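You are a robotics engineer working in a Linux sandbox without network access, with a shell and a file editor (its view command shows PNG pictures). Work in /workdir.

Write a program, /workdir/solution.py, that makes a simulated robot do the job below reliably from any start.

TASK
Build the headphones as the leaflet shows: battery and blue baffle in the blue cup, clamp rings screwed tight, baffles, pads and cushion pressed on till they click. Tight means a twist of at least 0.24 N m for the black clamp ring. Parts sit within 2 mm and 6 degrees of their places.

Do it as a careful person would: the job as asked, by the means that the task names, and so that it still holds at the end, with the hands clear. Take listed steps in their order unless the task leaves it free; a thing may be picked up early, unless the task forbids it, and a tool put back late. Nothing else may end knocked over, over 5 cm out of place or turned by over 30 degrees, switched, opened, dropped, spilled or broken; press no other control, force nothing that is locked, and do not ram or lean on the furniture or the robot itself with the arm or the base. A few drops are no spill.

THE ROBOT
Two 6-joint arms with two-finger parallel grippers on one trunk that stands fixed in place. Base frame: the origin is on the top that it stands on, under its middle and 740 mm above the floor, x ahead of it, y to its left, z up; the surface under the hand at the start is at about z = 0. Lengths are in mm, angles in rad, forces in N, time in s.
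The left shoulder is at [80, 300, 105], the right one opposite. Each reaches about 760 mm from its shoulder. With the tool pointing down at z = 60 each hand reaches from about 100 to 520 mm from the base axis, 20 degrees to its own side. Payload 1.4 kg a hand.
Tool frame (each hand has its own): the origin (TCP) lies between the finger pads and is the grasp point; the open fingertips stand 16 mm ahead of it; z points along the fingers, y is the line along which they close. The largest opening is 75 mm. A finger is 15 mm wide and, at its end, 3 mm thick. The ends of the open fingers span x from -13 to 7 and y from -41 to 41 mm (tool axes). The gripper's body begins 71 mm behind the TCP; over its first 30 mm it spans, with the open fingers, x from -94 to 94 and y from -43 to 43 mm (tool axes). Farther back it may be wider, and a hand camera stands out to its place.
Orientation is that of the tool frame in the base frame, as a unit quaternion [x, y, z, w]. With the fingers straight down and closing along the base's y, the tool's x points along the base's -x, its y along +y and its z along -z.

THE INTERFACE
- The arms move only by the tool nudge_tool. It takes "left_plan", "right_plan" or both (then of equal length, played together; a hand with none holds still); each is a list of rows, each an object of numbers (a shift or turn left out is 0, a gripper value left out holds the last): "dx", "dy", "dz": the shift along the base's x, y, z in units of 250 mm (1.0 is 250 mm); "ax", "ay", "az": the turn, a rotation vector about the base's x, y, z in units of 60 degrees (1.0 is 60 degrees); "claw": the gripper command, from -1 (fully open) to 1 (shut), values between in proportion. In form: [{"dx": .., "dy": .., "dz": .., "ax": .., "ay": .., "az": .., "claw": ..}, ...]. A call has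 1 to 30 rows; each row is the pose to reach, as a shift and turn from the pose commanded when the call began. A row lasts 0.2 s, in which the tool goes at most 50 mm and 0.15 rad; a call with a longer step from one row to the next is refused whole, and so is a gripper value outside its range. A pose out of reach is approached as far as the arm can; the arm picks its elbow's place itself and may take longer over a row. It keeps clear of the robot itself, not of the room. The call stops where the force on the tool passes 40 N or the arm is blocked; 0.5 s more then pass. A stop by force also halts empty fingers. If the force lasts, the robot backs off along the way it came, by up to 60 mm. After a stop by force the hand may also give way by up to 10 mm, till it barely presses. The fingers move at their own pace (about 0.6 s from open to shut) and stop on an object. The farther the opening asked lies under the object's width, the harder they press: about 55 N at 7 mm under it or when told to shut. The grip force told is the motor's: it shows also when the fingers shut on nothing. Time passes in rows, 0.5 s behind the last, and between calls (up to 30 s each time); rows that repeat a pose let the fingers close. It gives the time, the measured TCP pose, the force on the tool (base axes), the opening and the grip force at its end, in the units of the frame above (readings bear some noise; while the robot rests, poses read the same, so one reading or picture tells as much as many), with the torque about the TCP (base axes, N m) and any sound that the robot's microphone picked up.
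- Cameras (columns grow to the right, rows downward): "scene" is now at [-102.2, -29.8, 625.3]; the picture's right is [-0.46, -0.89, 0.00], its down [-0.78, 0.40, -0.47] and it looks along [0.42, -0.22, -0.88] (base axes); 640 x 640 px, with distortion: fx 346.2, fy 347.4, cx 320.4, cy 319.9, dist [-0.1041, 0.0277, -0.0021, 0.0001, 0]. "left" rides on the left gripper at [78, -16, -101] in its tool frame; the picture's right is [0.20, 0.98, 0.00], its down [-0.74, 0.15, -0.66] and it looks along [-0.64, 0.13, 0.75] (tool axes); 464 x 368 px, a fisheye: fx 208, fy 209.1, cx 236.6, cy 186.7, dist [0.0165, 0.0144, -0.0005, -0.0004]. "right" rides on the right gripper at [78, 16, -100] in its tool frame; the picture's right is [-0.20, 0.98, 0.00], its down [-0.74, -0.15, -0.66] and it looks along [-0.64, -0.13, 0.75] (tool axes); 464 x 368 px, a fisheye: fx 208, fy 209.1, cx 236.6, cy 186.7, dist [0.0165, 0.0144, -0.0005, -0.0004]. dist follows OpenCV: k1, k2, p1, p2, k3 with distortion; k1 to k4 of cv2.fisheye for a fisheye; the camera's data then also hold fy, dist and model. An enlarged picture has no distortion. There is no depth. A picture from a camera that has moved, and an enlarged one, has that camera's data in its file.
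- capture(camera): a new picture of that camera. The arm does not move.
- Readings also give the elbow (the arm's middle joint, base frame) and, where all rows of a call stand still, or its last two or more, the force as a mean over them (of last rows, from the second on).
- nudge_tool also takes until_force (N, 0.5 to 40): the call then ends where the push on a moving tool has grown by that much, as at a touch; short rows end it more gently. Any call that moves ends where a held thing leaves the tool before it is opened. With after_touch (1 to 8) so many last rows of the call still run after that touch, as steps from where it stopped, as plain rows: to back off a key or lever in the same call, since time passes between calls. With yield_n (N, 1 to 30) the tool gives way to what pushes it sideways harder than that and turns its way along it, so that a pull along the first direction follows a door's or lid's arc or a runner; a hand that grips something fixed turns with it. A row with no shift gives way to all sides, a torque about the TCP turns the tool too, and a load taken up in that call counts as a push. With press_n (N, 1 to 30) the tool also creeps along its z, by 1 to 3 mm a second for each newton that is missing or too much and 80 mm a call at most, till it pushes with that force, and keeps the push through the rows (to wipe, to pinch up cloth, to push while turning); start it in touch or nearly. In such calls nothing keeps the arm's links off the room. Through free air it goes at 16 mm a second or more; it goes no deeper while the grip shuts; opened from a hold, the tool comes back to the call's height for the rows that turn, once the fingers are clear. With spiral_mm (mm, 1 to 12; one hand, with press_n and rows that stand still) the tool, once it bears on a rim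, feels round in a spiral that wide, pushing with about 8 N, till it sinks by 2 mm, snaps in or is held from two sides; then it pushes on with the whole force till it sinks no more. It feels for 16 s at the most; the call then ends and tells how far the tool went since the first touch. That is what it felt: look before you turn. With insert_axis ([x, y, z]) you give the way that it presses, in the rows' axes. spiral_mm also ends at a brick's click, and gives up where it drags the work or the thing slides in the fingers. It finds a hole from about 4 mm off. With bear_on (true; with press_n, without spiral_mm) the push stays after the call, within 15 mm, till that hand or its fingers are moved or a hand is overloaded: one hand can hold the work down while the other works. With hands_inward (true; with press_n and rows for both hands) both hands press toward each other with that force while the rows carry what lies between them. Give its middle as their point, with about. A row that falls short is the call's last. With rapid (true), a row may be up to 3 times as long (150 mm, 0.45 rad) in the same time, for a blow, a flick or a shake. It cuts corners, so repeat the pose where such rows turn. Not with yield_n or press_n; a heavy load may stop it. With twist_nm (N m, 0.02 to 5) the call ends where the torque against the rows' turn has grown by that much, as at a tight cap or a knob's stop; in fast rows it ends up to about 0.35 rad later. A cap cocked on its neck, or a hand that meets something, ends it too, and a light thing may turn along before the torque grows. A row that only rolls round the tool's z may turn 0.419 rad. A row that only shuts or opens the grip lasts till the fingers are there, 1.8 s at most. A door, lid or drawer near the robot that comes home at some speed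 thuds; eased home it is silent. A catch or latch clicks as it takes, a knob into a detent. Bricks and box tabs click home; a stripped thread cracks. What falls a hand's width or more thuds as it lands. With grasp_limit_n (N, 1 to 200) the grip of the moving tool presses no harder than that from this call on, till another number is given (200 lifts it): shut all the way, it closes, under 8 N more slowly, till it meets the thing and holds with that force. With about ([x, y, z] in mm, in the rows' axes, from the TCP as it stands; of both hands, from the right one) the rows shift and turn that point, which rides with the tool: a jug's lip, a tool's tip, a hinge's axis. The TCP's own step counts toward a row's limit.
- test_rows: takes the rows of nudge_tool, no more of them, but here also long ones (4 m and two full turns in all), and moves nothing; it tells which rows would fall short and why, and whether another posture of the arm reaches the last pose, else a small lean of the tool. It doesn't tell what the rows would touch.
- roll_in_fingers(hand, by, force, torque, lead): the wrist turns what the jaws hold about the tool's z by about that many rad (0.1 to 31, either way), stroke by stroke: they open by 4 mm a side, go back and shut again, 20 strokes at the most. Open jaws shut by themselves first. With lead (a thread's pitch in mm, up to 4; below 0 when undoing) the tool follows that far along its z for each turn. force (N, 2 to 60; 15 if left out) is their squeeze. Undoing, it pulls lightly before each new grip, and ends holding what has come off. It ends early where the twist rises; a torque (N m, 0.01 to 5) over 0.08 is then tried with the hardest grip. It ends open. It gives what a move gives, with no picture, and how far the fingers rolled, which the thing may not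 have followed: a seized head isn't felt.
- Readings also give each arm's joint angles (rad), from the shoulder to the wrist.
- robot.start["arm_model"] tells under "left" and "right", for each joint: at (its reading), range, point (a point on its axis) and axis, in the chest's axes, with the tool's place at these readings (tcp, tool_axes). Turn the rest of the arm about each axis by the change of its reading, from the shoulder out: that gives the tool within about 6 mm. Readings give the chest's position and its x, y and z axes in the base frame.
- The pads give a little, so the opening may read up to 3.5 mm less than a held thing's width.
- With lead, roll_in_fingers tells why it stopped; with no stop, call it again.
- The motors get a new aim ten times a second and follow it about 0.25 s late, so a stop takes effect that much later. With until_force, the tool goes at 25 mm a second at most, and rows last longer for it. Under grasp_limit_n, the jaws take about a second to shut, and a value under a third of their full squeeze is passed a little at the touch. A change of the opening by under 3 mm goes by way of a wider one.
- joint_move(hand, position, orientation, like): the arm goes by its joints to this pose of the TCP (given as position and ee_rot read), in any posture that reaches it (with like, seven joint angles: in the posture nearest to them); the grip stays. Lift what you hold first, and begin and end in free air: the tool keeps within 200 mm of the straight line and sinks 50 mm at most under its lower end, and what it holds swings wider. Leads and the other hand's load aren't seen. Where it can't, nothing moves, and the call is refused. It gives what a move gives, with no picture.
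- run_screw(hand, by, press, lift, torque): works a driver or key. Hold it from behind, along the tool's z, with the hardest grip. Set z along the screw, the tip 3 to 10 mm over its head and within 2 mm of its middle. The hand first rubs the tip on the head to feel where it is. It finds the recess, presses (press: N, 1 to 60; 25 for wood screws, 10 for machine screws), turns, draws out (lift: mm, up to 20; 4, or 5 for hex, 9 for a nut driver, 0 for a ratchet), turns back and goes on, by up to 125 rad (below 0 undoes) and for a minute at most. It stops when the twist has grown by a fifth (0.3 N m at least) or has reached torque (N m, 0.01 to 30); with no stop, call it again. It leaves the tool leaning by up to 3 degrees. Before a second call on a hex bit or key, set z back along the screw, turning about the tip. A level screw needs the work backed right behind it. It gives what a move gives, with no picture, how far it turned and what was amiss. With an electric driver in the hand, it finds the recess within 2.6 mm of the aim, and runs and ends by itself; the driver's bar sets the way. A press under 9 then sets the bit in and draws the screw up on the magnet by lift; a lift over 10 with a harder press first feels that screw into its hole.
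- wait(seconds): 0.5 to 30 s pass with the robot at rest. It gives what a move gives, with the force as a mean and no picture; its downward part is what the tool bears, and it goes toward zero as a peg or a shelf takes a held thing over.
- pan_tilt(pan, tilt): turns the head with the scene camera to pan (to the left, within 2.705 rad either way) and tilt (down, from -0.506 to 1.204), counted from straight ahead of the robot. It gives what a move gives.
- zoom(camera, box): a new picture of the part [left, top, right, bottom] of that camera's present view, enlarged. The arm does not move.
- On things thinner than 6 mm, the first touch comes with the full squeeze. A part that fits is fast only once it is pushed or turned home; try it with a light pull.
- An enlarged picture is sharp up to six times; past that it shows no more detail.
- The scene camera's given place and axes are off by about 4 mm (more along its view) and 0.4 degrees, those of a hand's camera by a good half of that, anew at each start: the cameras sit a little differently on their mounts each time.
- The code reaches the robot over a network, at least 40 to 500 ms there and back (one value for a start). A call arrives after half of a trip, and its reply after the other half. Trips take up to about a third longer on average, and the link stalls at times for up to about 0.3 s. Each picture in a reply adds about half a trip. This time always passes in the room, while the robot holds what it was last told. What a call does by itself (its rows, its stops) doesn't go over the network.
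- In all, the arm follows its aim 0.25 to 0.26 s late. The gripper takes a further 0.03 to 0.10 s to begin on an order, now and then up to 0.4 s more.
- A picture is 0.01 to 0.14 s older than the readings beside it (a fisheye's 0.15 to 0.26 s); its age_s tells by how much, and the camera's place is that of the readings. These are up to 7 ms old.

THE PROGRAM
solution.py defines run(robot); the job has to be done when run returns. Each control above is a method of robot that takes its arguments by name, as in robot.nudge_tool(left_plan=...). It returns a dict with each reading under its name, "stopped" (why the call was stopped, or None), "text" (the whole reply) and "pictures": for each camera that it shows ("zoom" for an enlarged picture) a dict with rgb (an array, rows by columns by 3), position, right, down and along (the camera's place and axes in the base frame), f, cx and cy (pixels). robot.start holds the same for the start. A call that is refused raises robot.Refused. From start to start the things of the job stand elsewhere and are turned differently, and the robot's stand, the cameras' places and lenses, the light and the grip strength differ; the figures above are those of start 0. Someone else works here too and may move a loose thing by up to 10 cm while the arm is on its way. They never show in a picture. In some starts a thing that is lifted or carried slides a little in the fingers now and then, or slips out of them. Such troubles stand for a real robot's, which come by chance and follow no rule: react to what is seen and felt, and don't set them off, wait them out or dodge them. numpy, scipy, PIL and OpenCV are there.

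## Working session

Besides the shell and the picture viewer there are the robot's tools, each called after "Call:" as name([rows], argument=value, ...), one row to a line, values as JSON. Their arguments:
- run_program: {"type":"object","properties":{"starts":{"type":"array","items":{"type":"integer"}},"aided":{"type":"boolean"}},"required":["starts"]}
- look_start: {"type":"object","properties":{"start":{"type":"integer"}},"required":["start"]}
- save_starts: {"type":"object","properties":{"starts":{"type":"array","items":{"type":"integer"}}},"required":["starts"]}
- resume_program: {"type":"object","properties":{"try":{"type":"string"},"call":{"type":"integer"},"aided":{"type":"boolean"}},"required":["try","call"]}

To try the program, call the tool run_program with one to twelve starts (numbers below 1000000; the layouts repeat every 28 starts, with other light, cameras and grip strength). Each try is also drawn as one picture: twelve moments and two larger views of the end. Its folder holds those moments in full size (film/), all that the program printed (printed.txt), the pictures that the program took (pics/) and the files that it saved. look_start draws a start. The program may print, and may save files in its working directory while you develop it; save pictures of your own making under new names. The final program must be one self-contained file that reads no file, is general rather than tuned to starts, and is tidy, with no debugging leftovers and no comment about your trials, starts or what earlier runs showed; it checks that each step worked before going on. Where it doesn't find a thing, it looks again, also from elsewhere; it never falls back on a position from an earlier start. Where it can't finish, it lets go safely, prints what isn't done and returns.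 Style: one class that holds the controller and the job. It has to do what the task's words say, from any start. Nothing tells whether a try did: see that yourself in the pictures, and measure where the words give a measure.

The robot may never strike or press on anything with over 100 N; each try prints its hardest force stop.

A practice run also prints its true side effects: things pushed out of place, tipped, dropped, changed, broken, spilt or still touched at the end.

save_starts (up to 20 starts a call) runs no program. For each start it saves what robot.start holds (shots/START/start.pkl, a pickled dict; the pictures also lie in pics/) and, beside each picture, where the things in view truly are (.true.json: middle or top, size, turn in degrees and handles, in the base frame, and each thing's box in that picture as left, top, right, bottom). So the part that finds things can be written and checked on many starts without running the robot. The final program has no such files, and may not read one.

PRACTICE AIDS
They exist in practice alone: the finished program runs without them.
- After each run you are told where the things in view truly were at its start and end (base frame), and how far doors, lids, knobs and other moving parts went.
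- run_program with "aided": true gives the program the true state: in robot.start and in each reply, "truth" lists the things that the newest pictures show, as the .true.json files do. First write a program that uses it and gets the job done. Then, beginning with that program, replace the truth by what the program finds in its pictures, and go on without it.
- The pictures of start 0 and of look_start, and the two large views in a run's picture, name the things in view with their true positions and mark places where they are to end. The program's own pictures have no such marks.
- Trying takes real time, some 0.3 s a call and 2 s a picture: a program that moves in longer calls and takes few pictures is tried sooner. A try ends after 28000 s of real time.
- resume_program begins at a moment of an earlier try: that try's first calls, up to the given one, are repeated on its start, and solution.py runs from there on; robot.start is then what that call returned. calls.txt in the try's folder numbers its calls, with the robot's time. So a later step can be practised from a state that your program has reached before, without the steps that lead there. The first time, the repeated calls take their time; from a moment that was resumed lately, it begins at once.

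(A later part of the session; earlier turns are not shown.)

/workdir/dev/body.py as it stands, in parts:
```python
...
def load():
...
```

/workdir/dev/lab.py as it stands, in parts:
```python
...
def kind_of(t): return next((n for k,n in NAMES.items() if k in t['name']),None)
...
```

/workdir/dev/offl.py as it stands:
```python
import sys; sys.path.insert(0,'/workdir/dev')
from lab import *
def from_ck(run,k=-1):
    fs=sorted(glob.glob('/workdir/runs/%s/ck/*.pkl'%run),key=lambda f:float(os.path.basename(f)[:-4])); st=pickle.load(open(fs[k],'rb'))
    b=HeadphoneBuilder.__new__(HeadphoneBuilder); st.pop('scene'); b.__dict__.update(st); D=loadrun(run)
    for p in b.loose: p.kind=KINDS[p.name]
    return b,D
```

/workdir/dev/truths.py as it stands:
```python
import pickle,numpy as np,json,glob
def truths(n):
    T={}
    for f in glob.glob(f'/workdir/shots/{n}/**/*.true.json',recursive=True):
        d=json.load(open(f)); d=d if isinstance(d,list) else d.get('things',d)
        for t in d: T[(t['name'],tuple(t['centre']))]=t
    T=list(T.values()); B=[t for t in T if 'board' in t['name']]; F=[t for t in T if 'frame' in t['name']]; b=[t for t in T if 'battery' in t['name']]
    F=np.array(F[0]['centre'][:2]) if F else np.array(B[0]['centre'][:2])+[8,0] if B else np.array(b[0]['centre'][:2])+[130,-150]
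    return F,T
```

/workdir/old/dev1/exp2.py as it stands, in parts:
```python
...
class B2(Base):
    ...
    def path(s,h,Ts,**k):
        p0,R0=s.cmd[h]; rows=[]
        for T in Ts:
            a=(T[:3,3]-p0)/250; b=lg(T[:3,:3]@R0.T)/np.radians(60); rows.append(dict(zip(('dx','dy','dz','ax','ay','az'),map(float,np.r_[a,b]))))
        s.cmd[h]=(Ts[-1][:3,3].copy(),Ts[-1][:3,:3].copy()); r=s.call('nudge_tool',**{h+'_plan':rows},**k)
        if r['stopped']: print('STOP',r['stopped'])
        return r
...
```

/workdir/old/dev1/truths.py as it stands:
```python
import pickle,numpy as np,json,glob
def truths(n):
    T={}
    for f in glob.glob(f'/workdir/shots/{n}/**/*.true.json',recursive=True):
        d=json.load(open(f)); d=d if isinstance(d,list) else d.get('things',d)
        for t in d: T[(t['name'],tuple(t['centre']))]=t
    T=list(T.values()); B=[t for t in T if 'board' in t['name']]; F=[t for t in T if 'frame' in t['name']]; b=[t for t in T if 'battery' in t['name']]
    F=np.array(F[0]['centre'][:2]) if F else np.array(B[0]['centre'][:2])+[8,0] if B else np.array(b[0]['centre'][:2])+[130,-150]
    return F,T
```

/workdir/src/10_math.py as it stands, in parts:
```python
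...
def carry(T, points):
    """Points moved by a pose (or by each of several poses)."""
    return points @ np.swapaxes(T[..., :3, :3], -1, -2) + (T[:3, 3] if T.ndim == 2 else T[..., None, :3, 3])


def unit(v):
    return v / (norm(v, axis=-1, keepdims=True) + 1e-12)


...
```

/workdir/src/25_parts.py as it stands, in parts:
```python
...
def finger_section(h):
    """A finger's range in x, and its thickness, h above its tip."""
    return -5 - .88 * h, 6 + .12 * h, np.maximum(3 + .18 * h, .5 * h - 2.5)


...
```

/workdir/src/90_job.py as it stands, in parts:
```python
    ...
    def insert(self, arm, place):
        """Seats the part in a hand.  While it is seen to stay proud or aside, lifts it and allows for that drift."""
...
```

View /tmp/a.png

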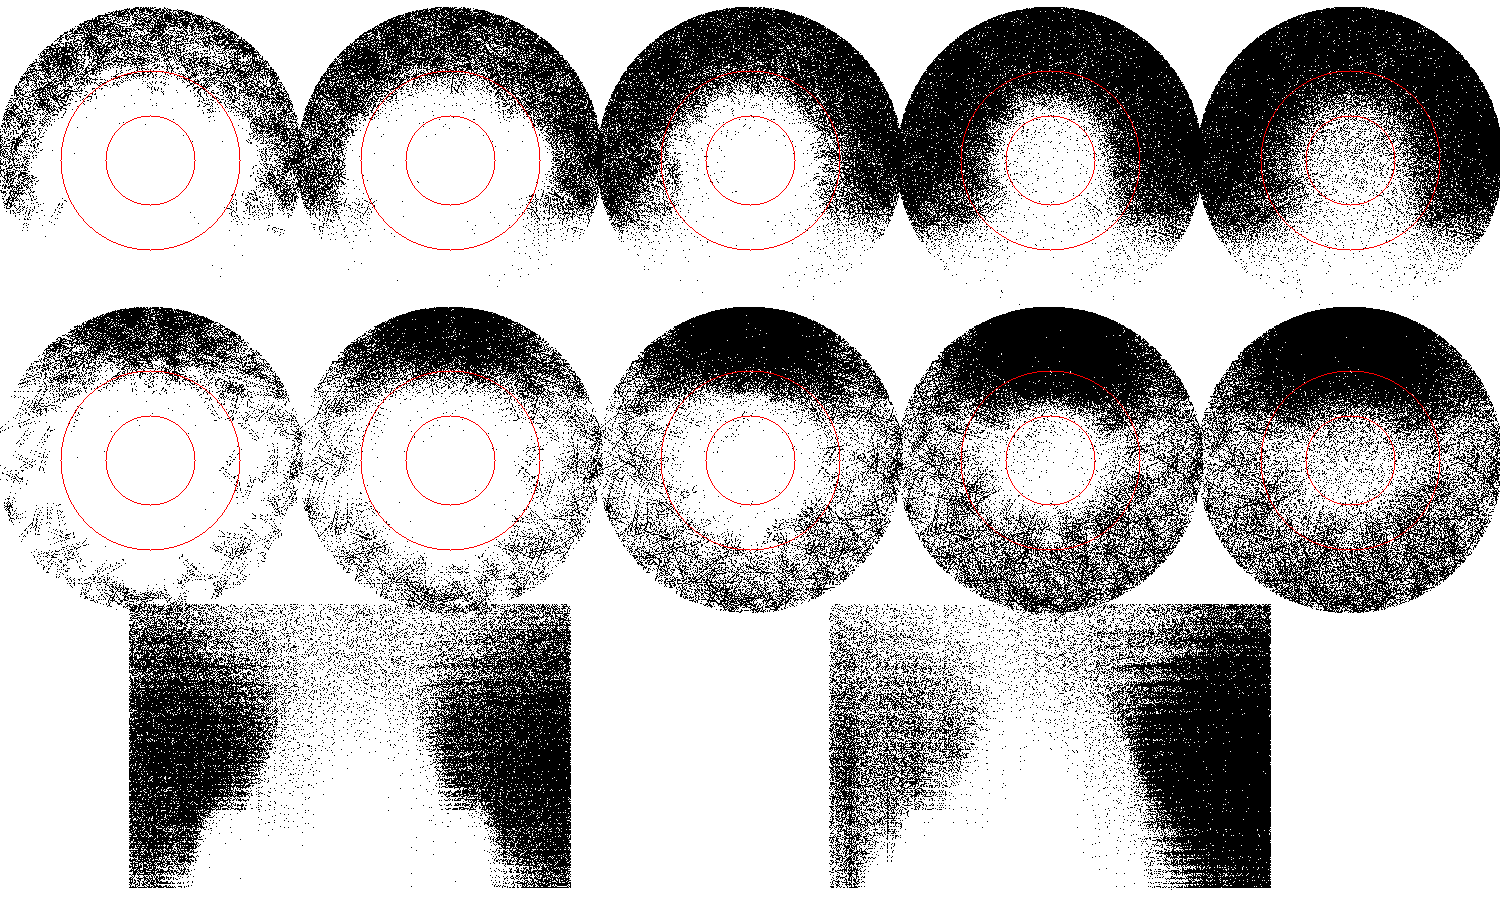

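```bash
cd /workdir/dev; cat > /tmp/t.py <<'E'
import sys; sys.path.insert(0,'/workdir/dev')
from body import *
from scipy.optimize import minimize
T,L,Q,Y,why=load()
R1=np.array([yaw(-q[0]) for q in Q]); T1=R1@T; L1=np.einsum('nij,nkj->nki',R1[:,:3,:3],L)
def report(d): print('hit missed',(d[Y]>0).sum(),'of',Y.sum(),'free refused',(d[~Y]<0).sum(),'hit pct',np.percentile(d[Y],[1,10,50,90,97,99,100]).round(0),'free pct',np.percentile(d[~Y],[0,.3,1,3]).round(0))
def box(P,lo,hi):
    g=np.maximum(np.array(lo)-P,P-np.array(hi)); return norm(np.maximum(g,0),axis=-1)+np.minimum(g.max(-1),0)
U=unit(L1[:,2]-L1[:,1])[:,None]
def Dm(h,b):
    P=carry(T,h[:,:3]); P1=carry(T1,h[:,:3]); V=P1-L1[:,1][:,None]; s=np.clip(dot(V,U),0,260)
    return np.stack([box(P,(-b[0],-b[1],-99),(b[0],b[1],b[2])),box(P1,(-b[3],-b[4],-99),(b[5],b[4],b[6])),norm(V-s[...,None]*U,axis=-1)-b[7]],-1)-h[:,3,None]
def g(x):
    h=x[:4*K].reshape(K,4); b=x[4*K:]; D=Dm(h,b)
    m=D.min((1,2),keepdims=True); W=np.exp(-(D-m)/1.); S=W.sum((1,2),keepdims=True); d=(m-1.*np.log(S))[:,0,0]; W/=S
    s=np.where(Y,-1,1); z=s*d/2; p=1/(1+np.exp(-np.clip(z,-50,50))); w=np.where(Y,2,1); l=-(w*np.log(.002+p)).sum(); W=W*(-w*p*(1-p)/(.002+p)*s/2)[:,None,None]
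    gh=np.stack([((Dm(h+.01*e,b)-D)*W).sum((0,2))/.01 for e in np.eye(4)],1); gb=[((Dm(h,b+.01*e)-D)*W).sum()/.01 for e in np.eye(len(b))]
    return l+1e-2*((x-x0)**2).sum(),np.r_[gh.ravel(),gb]+2e-2*(x-x0)
h0=[[0,40,14,3],[0,-40,14,3],[-35,55,-30,5],[-35,-55,-30,5],[8,55,-30,5],[8,-55,-30,5],[90,16,-90,15],[80,16,-120,15],[60,16,-95,12],[-40,0,-100,40],[10,0,-70,10],[-85,0,-70,12],[-40,50,-60,15],[-40,-50,-60,15]]
b0=[46,112,60,45,45,55,140,42]
x0=np.r_[np.ravel(h0),b0].astype(float); K=len(h0)
o=minimize(g,x0,jac=True,method='L-BFGS-B',options=dict(maxiter=120)); h=o.x[:4*K].reshape(K,4); b=o.x[4*K:]; D=Dm(h,b); d=D.min((1,2)); print(o.fun,b); report(d)
print(np.c_[h.round(),np.bincount(D[Y].reshape(Y.sum(),-1).argmin(1),minlength=K*3).reshape(K,3)])
bad=Y&(d>8); print(np.c_[carry(T[bad],TIP[None])[:,0],Q[bad],d[bad]].round(1)[:15])
E
time python3 /tmp/t.py
```

```text
1488.4434936134933 [ 25.88  98.83  59.21  35.92  23.47  34.29 140.87  37.8 ]
hit missed 160 of 795 free refused 262 hit pct [-13.  -8.  -3.   2.   6.  38.  85.] free pct [-10.  -5.  -3.  -0.]
[[  -1.   37.   -4.   21.   54.    0.   15.]
 [   1.  -39.   -1.   17.   62.    0.   14.]
 [ -37.   45.  -43.   24.   19.    0.    5.]
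 [ -38.  -56.  -30.    9.    6.    0.    1.]
 [   4.   61.  -53.   13.   25.    2.   33.]
 [  -3.  -55.  -53.   21.   28.    1.   46.]
 [  83.   21.  -97.    7.    7.    3.    1.]
 [  85.   19. -135.   27.    3.    9.  229.]
 [  67.   17. -114.   27.   12.   24.   78.]
 [ -31.  -13.  -97.   52.    1.    3.   11.]
 [  10.   -0.  -70.   10.    0.    0.    0.]
 [ -85.   -0.  -70.   12.    0.    0.    0.]
 [ -82.   60.  -67.   18.   16.    0.   31.]
 [ -75.  -53.  -68.   26.   17.    1.   38.]]
[[-50.1 201.2  12.2   1.6  -0.2   2.4   0.9   1.5   1.4  33.7]
 [-23.  204.9   4.3   1.8  -0.4   2.6   0.7   1.9   0.8  34.7]
 [-13.4 178.8  22.9   1.5   0.    2.2   1.1   1.5   0.4  47.3]
 [ -7.9 196.3  32.2   1.6  -0.1   2.2   1.    1.6   0.3  48.6]
 [-43.6 205.3  22.2   1.5  -0.2   2.3   1.    1.5   1.5  40.8]
 [ -4.5 183.3   2.    1.7  -0.1   2.4   0.9   1.6  -0.5  28.9]
 [ 32.8 170.   93.5   1.8  -0.2   2.1   1.4   1.8  -0.9  45.8]
 [-31.4 198.9   3.    1.7  -0.2   2.4   0.9   1.7   1.2  28.2]
 [ 21.3 193.9  32.5  -1.5   0.    2.1   1.1  -1.6   0.2  35.6]
 [-41.1 205.6  63.6  -1.8  -0.2   2.2   1.2  -1.9  -1.5  54.6]
 [  9.9 190.6  32.7   1.6   0.    2.1   1.1   1.6  -0.3  37.8]
 [ 39.5 203.7  43.5   1.7   0.1   2.1   1.2   1.7  -0.7  62.5]
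 [-32.6 148.7 102.9   2.   -0.2   2.1   1.4   1.7  -0.5  42.4]
 [-38.7 192.5 122.3   1.9  -0.2   2.    1.4   1.5  -0.9  84.6]
 [-15.3 199.1   3.8   1.6  -0.3   2.5   0.8   1.3  -1.2  21.8]]
real	0m50.697s
user	0m57.324s
sys	0m5.164s
```

```bash
cd /workdir/dev; cat > /tmp/t.py <<'E'
import sys; sys.path.insert(0,'/workdir/dev')
from body import *
from scipy.optimize import minimize
T,L,Q,Y,why=load()
def report(d): print('hit missed',(d[Y]>0).sum(),'of',Y.sum(),'free refused',(d[~Y]<0).sum(),'hit pct',np.percentile(d[Y],[1,10,50,90,97,99,100]).round(0),'free pct',np.percentile(d[~Y],[0,.3,1,3]).round(0))
def box(P,lo,hi):
    g=np.maximum(np.array(lo)-P,P-np.array(hi)); return norm(np.maximum(g,0),axis=-1)+np.minimum(g.max(-1),0)
def hp(opening=75):
    points = []
    for h in 0, 3, 7, 12, 18, 26, 36, 50:
        back, front, thickness = finger_section(h)
        points += [(x, side * (opening / 2 + y), TIP[2] - h) for x in np.linspace(back, front, 3 + h // 8) for y in (0, thickness) for side in (1, -1)]
    points += [(x, y, z) for x in (-90, -40, 15) for y in (-62, 0, 62) for z in (-60, -85)]
    points += [(x, y, z) for x in (62, 96) for y in (-4, 32) for z in (-88, -148)]
    points += [(-44 + x, y, z) for x, y in ((42, 0), (-42, 0), (0, 42), (0, -42)) for z in (-150, -200, -260)]
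    return np.array(points, float)
P=carry(T,hp()).astype(np.float32)
S=np.concatenate([L[:,:2]+s*np.diff(L[:,:3],axis=1) for s in np.arange(1,7)/6],1)
own=np.min([norm(P-S[:,k:k+1],axis=-1).min(1) for k in range(12)],0)
def f(x): return np.min([box(P,(-x[0],-x[1],-99),(x[0],x[1],x[2])).min(1)-12,own-x[3]-12,np.hypot(P[...,0]+60-x[5]*P[...,2]/300,P[...,1]-300).min(1)-x[4]-12],0)
def loss(d):
    z=np.where(Y,-d,d)/2.5; return -(np.where(Y,3,1)*np.log(.003+1/(1+np.exp(-z)))).sum()
x0=np.array([30,100,60,38,40,-50.]); o=minimize(lambda x:loss(f(x)),x0,method='Nelder-Mead',options=dict(maxfev=150,initial_simplex=np.vstack([x0,x0+np.diag([6,6,6,6,20,30])]))); print(o.x,o.fun); d=f(o.x); report(d)
bad=Y&(d>8); print(np.c_[carry(T[bad],TIP[None])[:,0],Q[bad],d[bad],own[bad]].round(1)[:25])
E
time python3 /tmp/t.py
```

```text
[24.17 96.81 49.13 30.77  8.17 32.36] 3096.480252215239
hit missed 201 of 795 free refused 615 hit pct [-24. -15.  -5.   5.   8.  12.  38.] free pct [-22. -16. -12.  -6.]
[[ 151.8   -8.6   35.     0.9   -0.3    2.6    1.1    2.1   -1.     9.3   54.5]
 [ -50.1  201.2   12.2    1.6   -0.2    2.4    0.9    1.5    1.4   18.4  125.6]
 [ 108.8  160.4   65.4    0.7   -0.7    2.6    0.8    1.1   -0.7    8.3   51.1]
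 [ 197.3   -3.4  146.2   -0.1   -1.     2.4    0.9    1.5   -0.1    8.8   51.5]
 [ 186.9  -30.8   46.1   -0.7   -0.8    2.7    0.8    0.8   -1.     9.3   59.1]
 [ -43.6  205.3   22.2    1.5   -0.2    2.3    1.     1.5    1.5   14.7  125.9]
 [  -4.5  183.3    2.     1.7   -0.1    2.4    0.9    1.6   -0.5   21.4   73.5]
 [  77.2  161.2   13.6    1.1   -0.4    2.5    0.8    1.4   -0.5    8.1   50.9]
 [ -31.4  198.9    3.     1.7   -0.2    2.4    0.9    1.7    1.2   16.3  112.6]
 [ 130.6   84.1   42.7    1.    -0.6    2.5    1.2    1.7   -1.7    8.6   51.4]
 [ 111.9   61.8   43.6    0.2   -0.4    2.5    1.2   -1.3   -1.     9.4   52.1]
 [ -29.   198.6  126.6   -1.1   -0.9    2.5    0.9   -0.7    0.8    8.1   50.9]
 [  18.7 -147.8   74.2    2.3   -0.5    2.5    1.3   -1.2   -1.3    8.9   51.6]
 [ 156.9  -27.1   42.4    0.2   -0.3    2.3    1.    -1.6    0.1    8.1   50.9]
 [ 111.   -69.2   43.4    0.5   -0.6    2.5    1.2   -1.8   -1.5    8.9   51.7]
 [ -41.1  205.6   63.6   -1.8   -0.2    2.2    1.2   -1.9   -1.5   10.2  129.1]
 [ 180.    16.8   74.7    0.7   -0.5    2.5    1.2   -1.1   -1.5    8.6   51.3]
 [  22.4 -190.3   76.2    2.4   -0.2    2.6    1.1   -0.8   -1.1    8.4   72.3]
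 [  89.7  115.9   42.4   -0.7   -0.5    2.5    1.2   -1.6   -1.9    8.    50.8]
 [ 161.3  115.1   44.8   -0.5   -0.6    2.5    0.8   -1.3    0.6   11.9   54.6]
 [  79.4 -174.7   13.3   -1.1   -0.3    2.5    0.8    1.6   -0.    11.9   54.7]
 [ -32.6  148.7  102.9    2.    -0.2    2.1    1.4    1.7   -0.5   37.5   82.2]
 [ -38.7  192.5  122.3    1.9   -0.2    2.     1.4    1.5   -0.9   18.8  131. ]
 [ 159.2  -54.6   73.5   -0.3   -0.5    2.3    1.     1.6   -0.1    8.9   51.7]
 [ -14.7  194.5   86.6    0.6   -0.1    2.5    1.2    0.7    1.    13.4   78.9]]
real	0m32.370s
user	0m26.836s
sys	0m5.718s
```

```bash
cd /workdir; grep -H "left the tool\|SLID\|thud\|not in the fingers" runs/02[5-9]_*/log.txt | cut -c1-190 | head -40; cat dev/ed.py; python3 - <<'E'
import pickle,glob
D=pickle.load(open('/workdir/runs/029_start61/data.pkl','rb'))
print(D['log'][5]['r']['truth'][0] if 'truth' in D['log'][5]['r'] else D['log'][5]['r'].keys())
E
```

```text
runs/025_start48/log.txt:[154 251]  SLID 0.63 [-0.5 -0.2  0.5  0.2 -0.3  0.1]
runs/026_start36/log.txt:[73 112]  SLID 0.88 [-0.6  0.1  0.6 -0.5  2.4 -0.4]
runs/026_start36/log.txt:[146 223]  SLID 0.81 [-1.7  0.7  0.2 -0.2  6.6 -0. ]
runs/026_start41/log.txt:[187 354]  SLID 0.94 [ 0.1 -0.2 -0.4 -0.4  0.1  0.1]
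runs/026_start41/log.txt:[222 410]  SLID 0.92 [ 0.  -0.3 -0.3  0.1  0.4  0.1]
runs/026_start41/log.txt:[242 451]  SLID 0.71 [ 0.2  0.  -0.2  0.7 -0.3  0.4]
runs/026_start41/log.txt:[315 557]  SLID 0.92 [ 0.3 -0.1 -0.7 -0.2 -0.  -0. ]
runs/026_start41/log.txt:[459 766]  SLID 0.50 [ 1.2 -0.2 -0.1 -0.7  1.7  0. ]
runs/026_start41/log.txt:[473 796]  SLID 0.67 [-1.1  0.3  0.2 -0.2 -1.8  0. ]
runs/026_start41/log.txt:[495 820]  SLID 0.54 [ 1.9 -1.3 -1.5 -0.2 -3.6 -0.1]
runs/026_start41/log.txt:[595 972]  SLID 0.52 [ 1.4 -0.1 -0.3 -1.   1.5  0.1]
runs/026_start46/log.txt:[297 520]  SLID 0.85 [ 0.3  0.  -0.1 -0.1  1.5  0. ]
runs/026_start46/log.txt:[305 534]  SLID 0.86 [ 0.2 -0.  -0.   0.   1.2  0. ]
runs/026_start46/log.txt:[313 548]  SLID 0.86 [ 0.4  0.  -0.  -0.1  3.   0. ]
runs/026_start46/log.txt:[512 860]  SLID 0.51 [ 0.5  0.3 -0.3  0.3  2.3 -0. ]
runs/026_start46/log.txt:[514 867]  SLID 0.62 [-0.1 -0.2  0.2  0.3  0.7 -0. ]
runs/026_start46/log.txt:[522 880]  SLID 0.42 [-0.6 -0.4  0.9  0.7  0.3 -0. ]
runs/026_start47/log.txt:[80 123]  SLID 0.89 [ 0.1 -0.1 -0.2  0.5 -0.6 -0.1]
runs/026_start47/log.txt:[116 182]  SLID 0.70 [-0.3 -0.1 -0.   0.8  1.5 -0.1]
runs/026_start47/log.txt:[140 212]  SLID 0.88 [ 0.3  0.1 -0.4 -0.1 -0.5  0. ]
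runs/026_start47/log.txt:[160 238]  SLID 0.88 [ 0.4 -0.  -0.8  0.1 -0.1 -0. ]
runs/026_start48/log.txt:[224 433]  SLID 0.76 [ 0.5  0.  -0.7 -0.1  0.4  0.1]
runs/026_start48/log.txt:[395 718] SETBACK the driver is not in the fingers ['pick', 'pick']
runs/026_start53/log.txt:[144 268]  SLID 0.83 [-0.4 -0.1  0.6  0.2 -0.5  0.4]
runs/026_start53/log.txt:[156 291]  SLID 0.62 [ 0.4 -0.1 -0.6  0.3 -0.7  0.4]
runs/026_start53/log.txt:[305 521]  SLID 0.69 [-0.9 -0.2  0.9 -0.1  2.9  0. ]
runs/026_start53/log.txt:[387 668]  SLID 0.58 [ 0.6 -0.  -0.2 -1.2  1.   0.3]
runs/026_start53/log.txt:[470 789]  SLID 0.62 [-0.5  0.1  0.8  0.5  0.3 -0.1]
runs/026_start53/log.txt:[493 818]  SLID 0.68 [-0.8  0.1  1.  -0.4  0.5  0.1]
runs/026_start53/log.txt:[503 838]  SLID 0.51 [ 0.2 -0.5  0.8  0.3  0.8 -0. ]
runs/027_start41/log.txt:[90 163]  SLID 1.00 [ 0.3 -0.2 -0.2  0.2 -1.   0.7]
runs/027_start41/log.txt:[323 602]  SLID 0.76 [-0.3 -0.1  0.3 -0.  -1.1  0.1]
runs/027_start46/log.txt:[154 289]  SLID 0.81 [-0.1 -0.   0.5 -0.2 -0.8 -0.4]
runs/027_start46/log.txt:[166 307]  SLID 0.92 [ 0.1 -0.  -0.3 -0.   0.2  0.3]
runs/027_start46/log.txt:[345 625]  SLID 0.84 [-0.2 -0.  -0.1  0.5  0.3 -0.4]
runs/027_start48/log.txt:[128 246]  SLID 0.76 [-0.5  0.   0.7 -0.1 -0.5  0.1]
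runs/027_start48/log.txt:[377 728]  SLID 0.50 [-0.5 -0.1  0.2 -0.6  3.1  0.5]
runs/027_start48/log.txt:[382 734]  SLID 0.72 [ 0.7  0.  -0.3  0.7 -3.1 -0.7]
runs/027_start48/log.txt:[384 741]  SLID 0.71 [-0.2 -0.1  0.2  0.6  0.   0.4]
runs/027_start53/log.txt:[226 408]  SLID 0.86 [-0.6 -0.1  0.8  0.3 -0.6  0.5]
def sub(f,a,b,n=1):
    f='/workdir/src/'+f if '/' not in f else '/workdir/'+f
    s=open(f).read(); assert s.count(a)>=1,(f,a); open(f,'w').write(s.replace(a,b) if n==0 else s.replace(a,b,n))
def between(f,a,b,new):
    f='/workdir/src/'+f if '/' not in f else '/workdir/'+f
    s=open(f).read(); i=s.index(a); j=s.index(b,i+1) if b else len(s); open(f,'w').write(s[:i]+new+s[j:])
{'name': 'pouch battery', 'centre': [178.0, 365.0, 17.0], 'size': [36.0, 26.0, 9.0], 'yaw': -86.0, 'tilt': 0, 'foot_top_z': [12.0, 21.0]}
```

```bash
cd /workdir; cat > /tmp/t.py <<'E'
import sys; sys.path.insert(0,'/workdir/dev')
from offl import *
from truths import truths
import collections
# full layouts from shots + first truths of runs
LAY={}
for n in range(28):
    F,T=truths(n); P=[(kind_of(t),t) for t in T if kind_of(t)]
    for run in sorted(glob.glob('/workdir/runs/02[4-9]_*')):
        if int(run.split('start')[-1])%28!=n or not os.path.exists(run+'/data.pkl'): continue
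        for l in pickle.load(open(run+'/data.pkl','rb'))['log'][:60]:
            for t in l['r'].get('truth') or []:
                k=kind_of(t)
                if k and sum(a==k for a,_ in P)<sum(s[0]==k for s in STEPS) and all(norm(np.array(t['centre'])-u['centre'])>110 for a,u in P if a==k): P.append((k,t))
    miss=[k for k in KINDS for _ in range(sum(s[0]==k for s in STEPS)-sum(a==k for a,_ in P))]
    LAY[n]=(F,P,miss); print(n,F,miss,[(k,t['tilt']) for k,t in P if t['tilt']>5])
pickle.dump(LAY,open('/workdir/dev/layouts.pkl','wb'))
R=np.array([np.array(t['centre'][:2])-F for F,P,_ in LAY.values() for k,t in P]); print(R.min(0),R.max(0))
im=np.full((560,1000,3),255,np.uint8)
for x,y in R: cv2.circle(im,(int(500-y),int(250-x)),3,(0,0,0),-1)
cv2.rectangle(im,(100,98),(900,418),(0,0,255)); cv2.imwrite('/tmp/a.png',im)
E
python3 /tmp/t.py
```

```text
0 [ 358. -235.] [] [('driver', 40), ('driver', 43), ('red baffle', 17)]
1 [308.  65.] [] [('felt', 21)]
2 [358.  65.] [] [('blue baffle', 12), ('ring', 13), ('pad', 10), ('cushion', 91)]
3 [ 358. -135.] [] [('ring', 23), ('cushion', 16)]
4 [358.  65.] [] [('blue baffle', 12)]
5 [308. 215.] [] [('driver', 41), ('cushion', 90)]
6 [358.  15.] [] [('module', 22), ('ring', 27)]
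7 [358. -35.] [] [('felt', 35), ('ring', 22), ('ring', 20)]
8 [358. -35.] [] [('felt', 21)]
9 [358. 165.] [] [('felt', 22), ('driver', 41)]
10 [358. 165.] [] [('felt', 30), ('red baffle', 13), ('ring', 15)]
11 [ 358. -235.] [] [('felt', 25), ('ring', 22), ('pad', 12), ('cushion', 89)]
12 [358.  65.] [] [('driver', 10), ('felt', 28), ('blue baffle', 16)]
13 [358.  65.] [] [('ring', 17)]
14 [358.  65.] [] [('module', 36), ('felt', 35), ('cushion', 90)]
15 [358. -35.] [] [('driver', 30), ('ring', 15), ('pad', 8)]
16 [358. 165.] ['driver'] [('ring', 16), ('cushion', 90)]
17 [ 308. -285.] ['module'] [('pad', 12), ('cushion', 85)]
18 [ 358. -235.] [] [('felt', 22)]
19 [ 358. -235.] [] []
20 [358. -35.] [] [('felt', 20)]
21 [ 358. -135.] [] [('driver', 10), ('driver', 10), ('cushion', 92)]
22 [358.  65.] [] [('module', 26), ('driver', 19), ('blue baffle', 9)]
23 [358. -35.] [] [('module', 20)]
24 [358.  65.] ['felt'] [('red baffle', 13), ('pad', 13)]
25 [358. 165.] [] [('felt', 18)]
26 [358. 165.] [] [('ring', 20), ('ring', 14), ('cushion', 97)]
27 [358. 165.] [] [('cushion', 9)]
[-352. -419.] [238. 405.]
```

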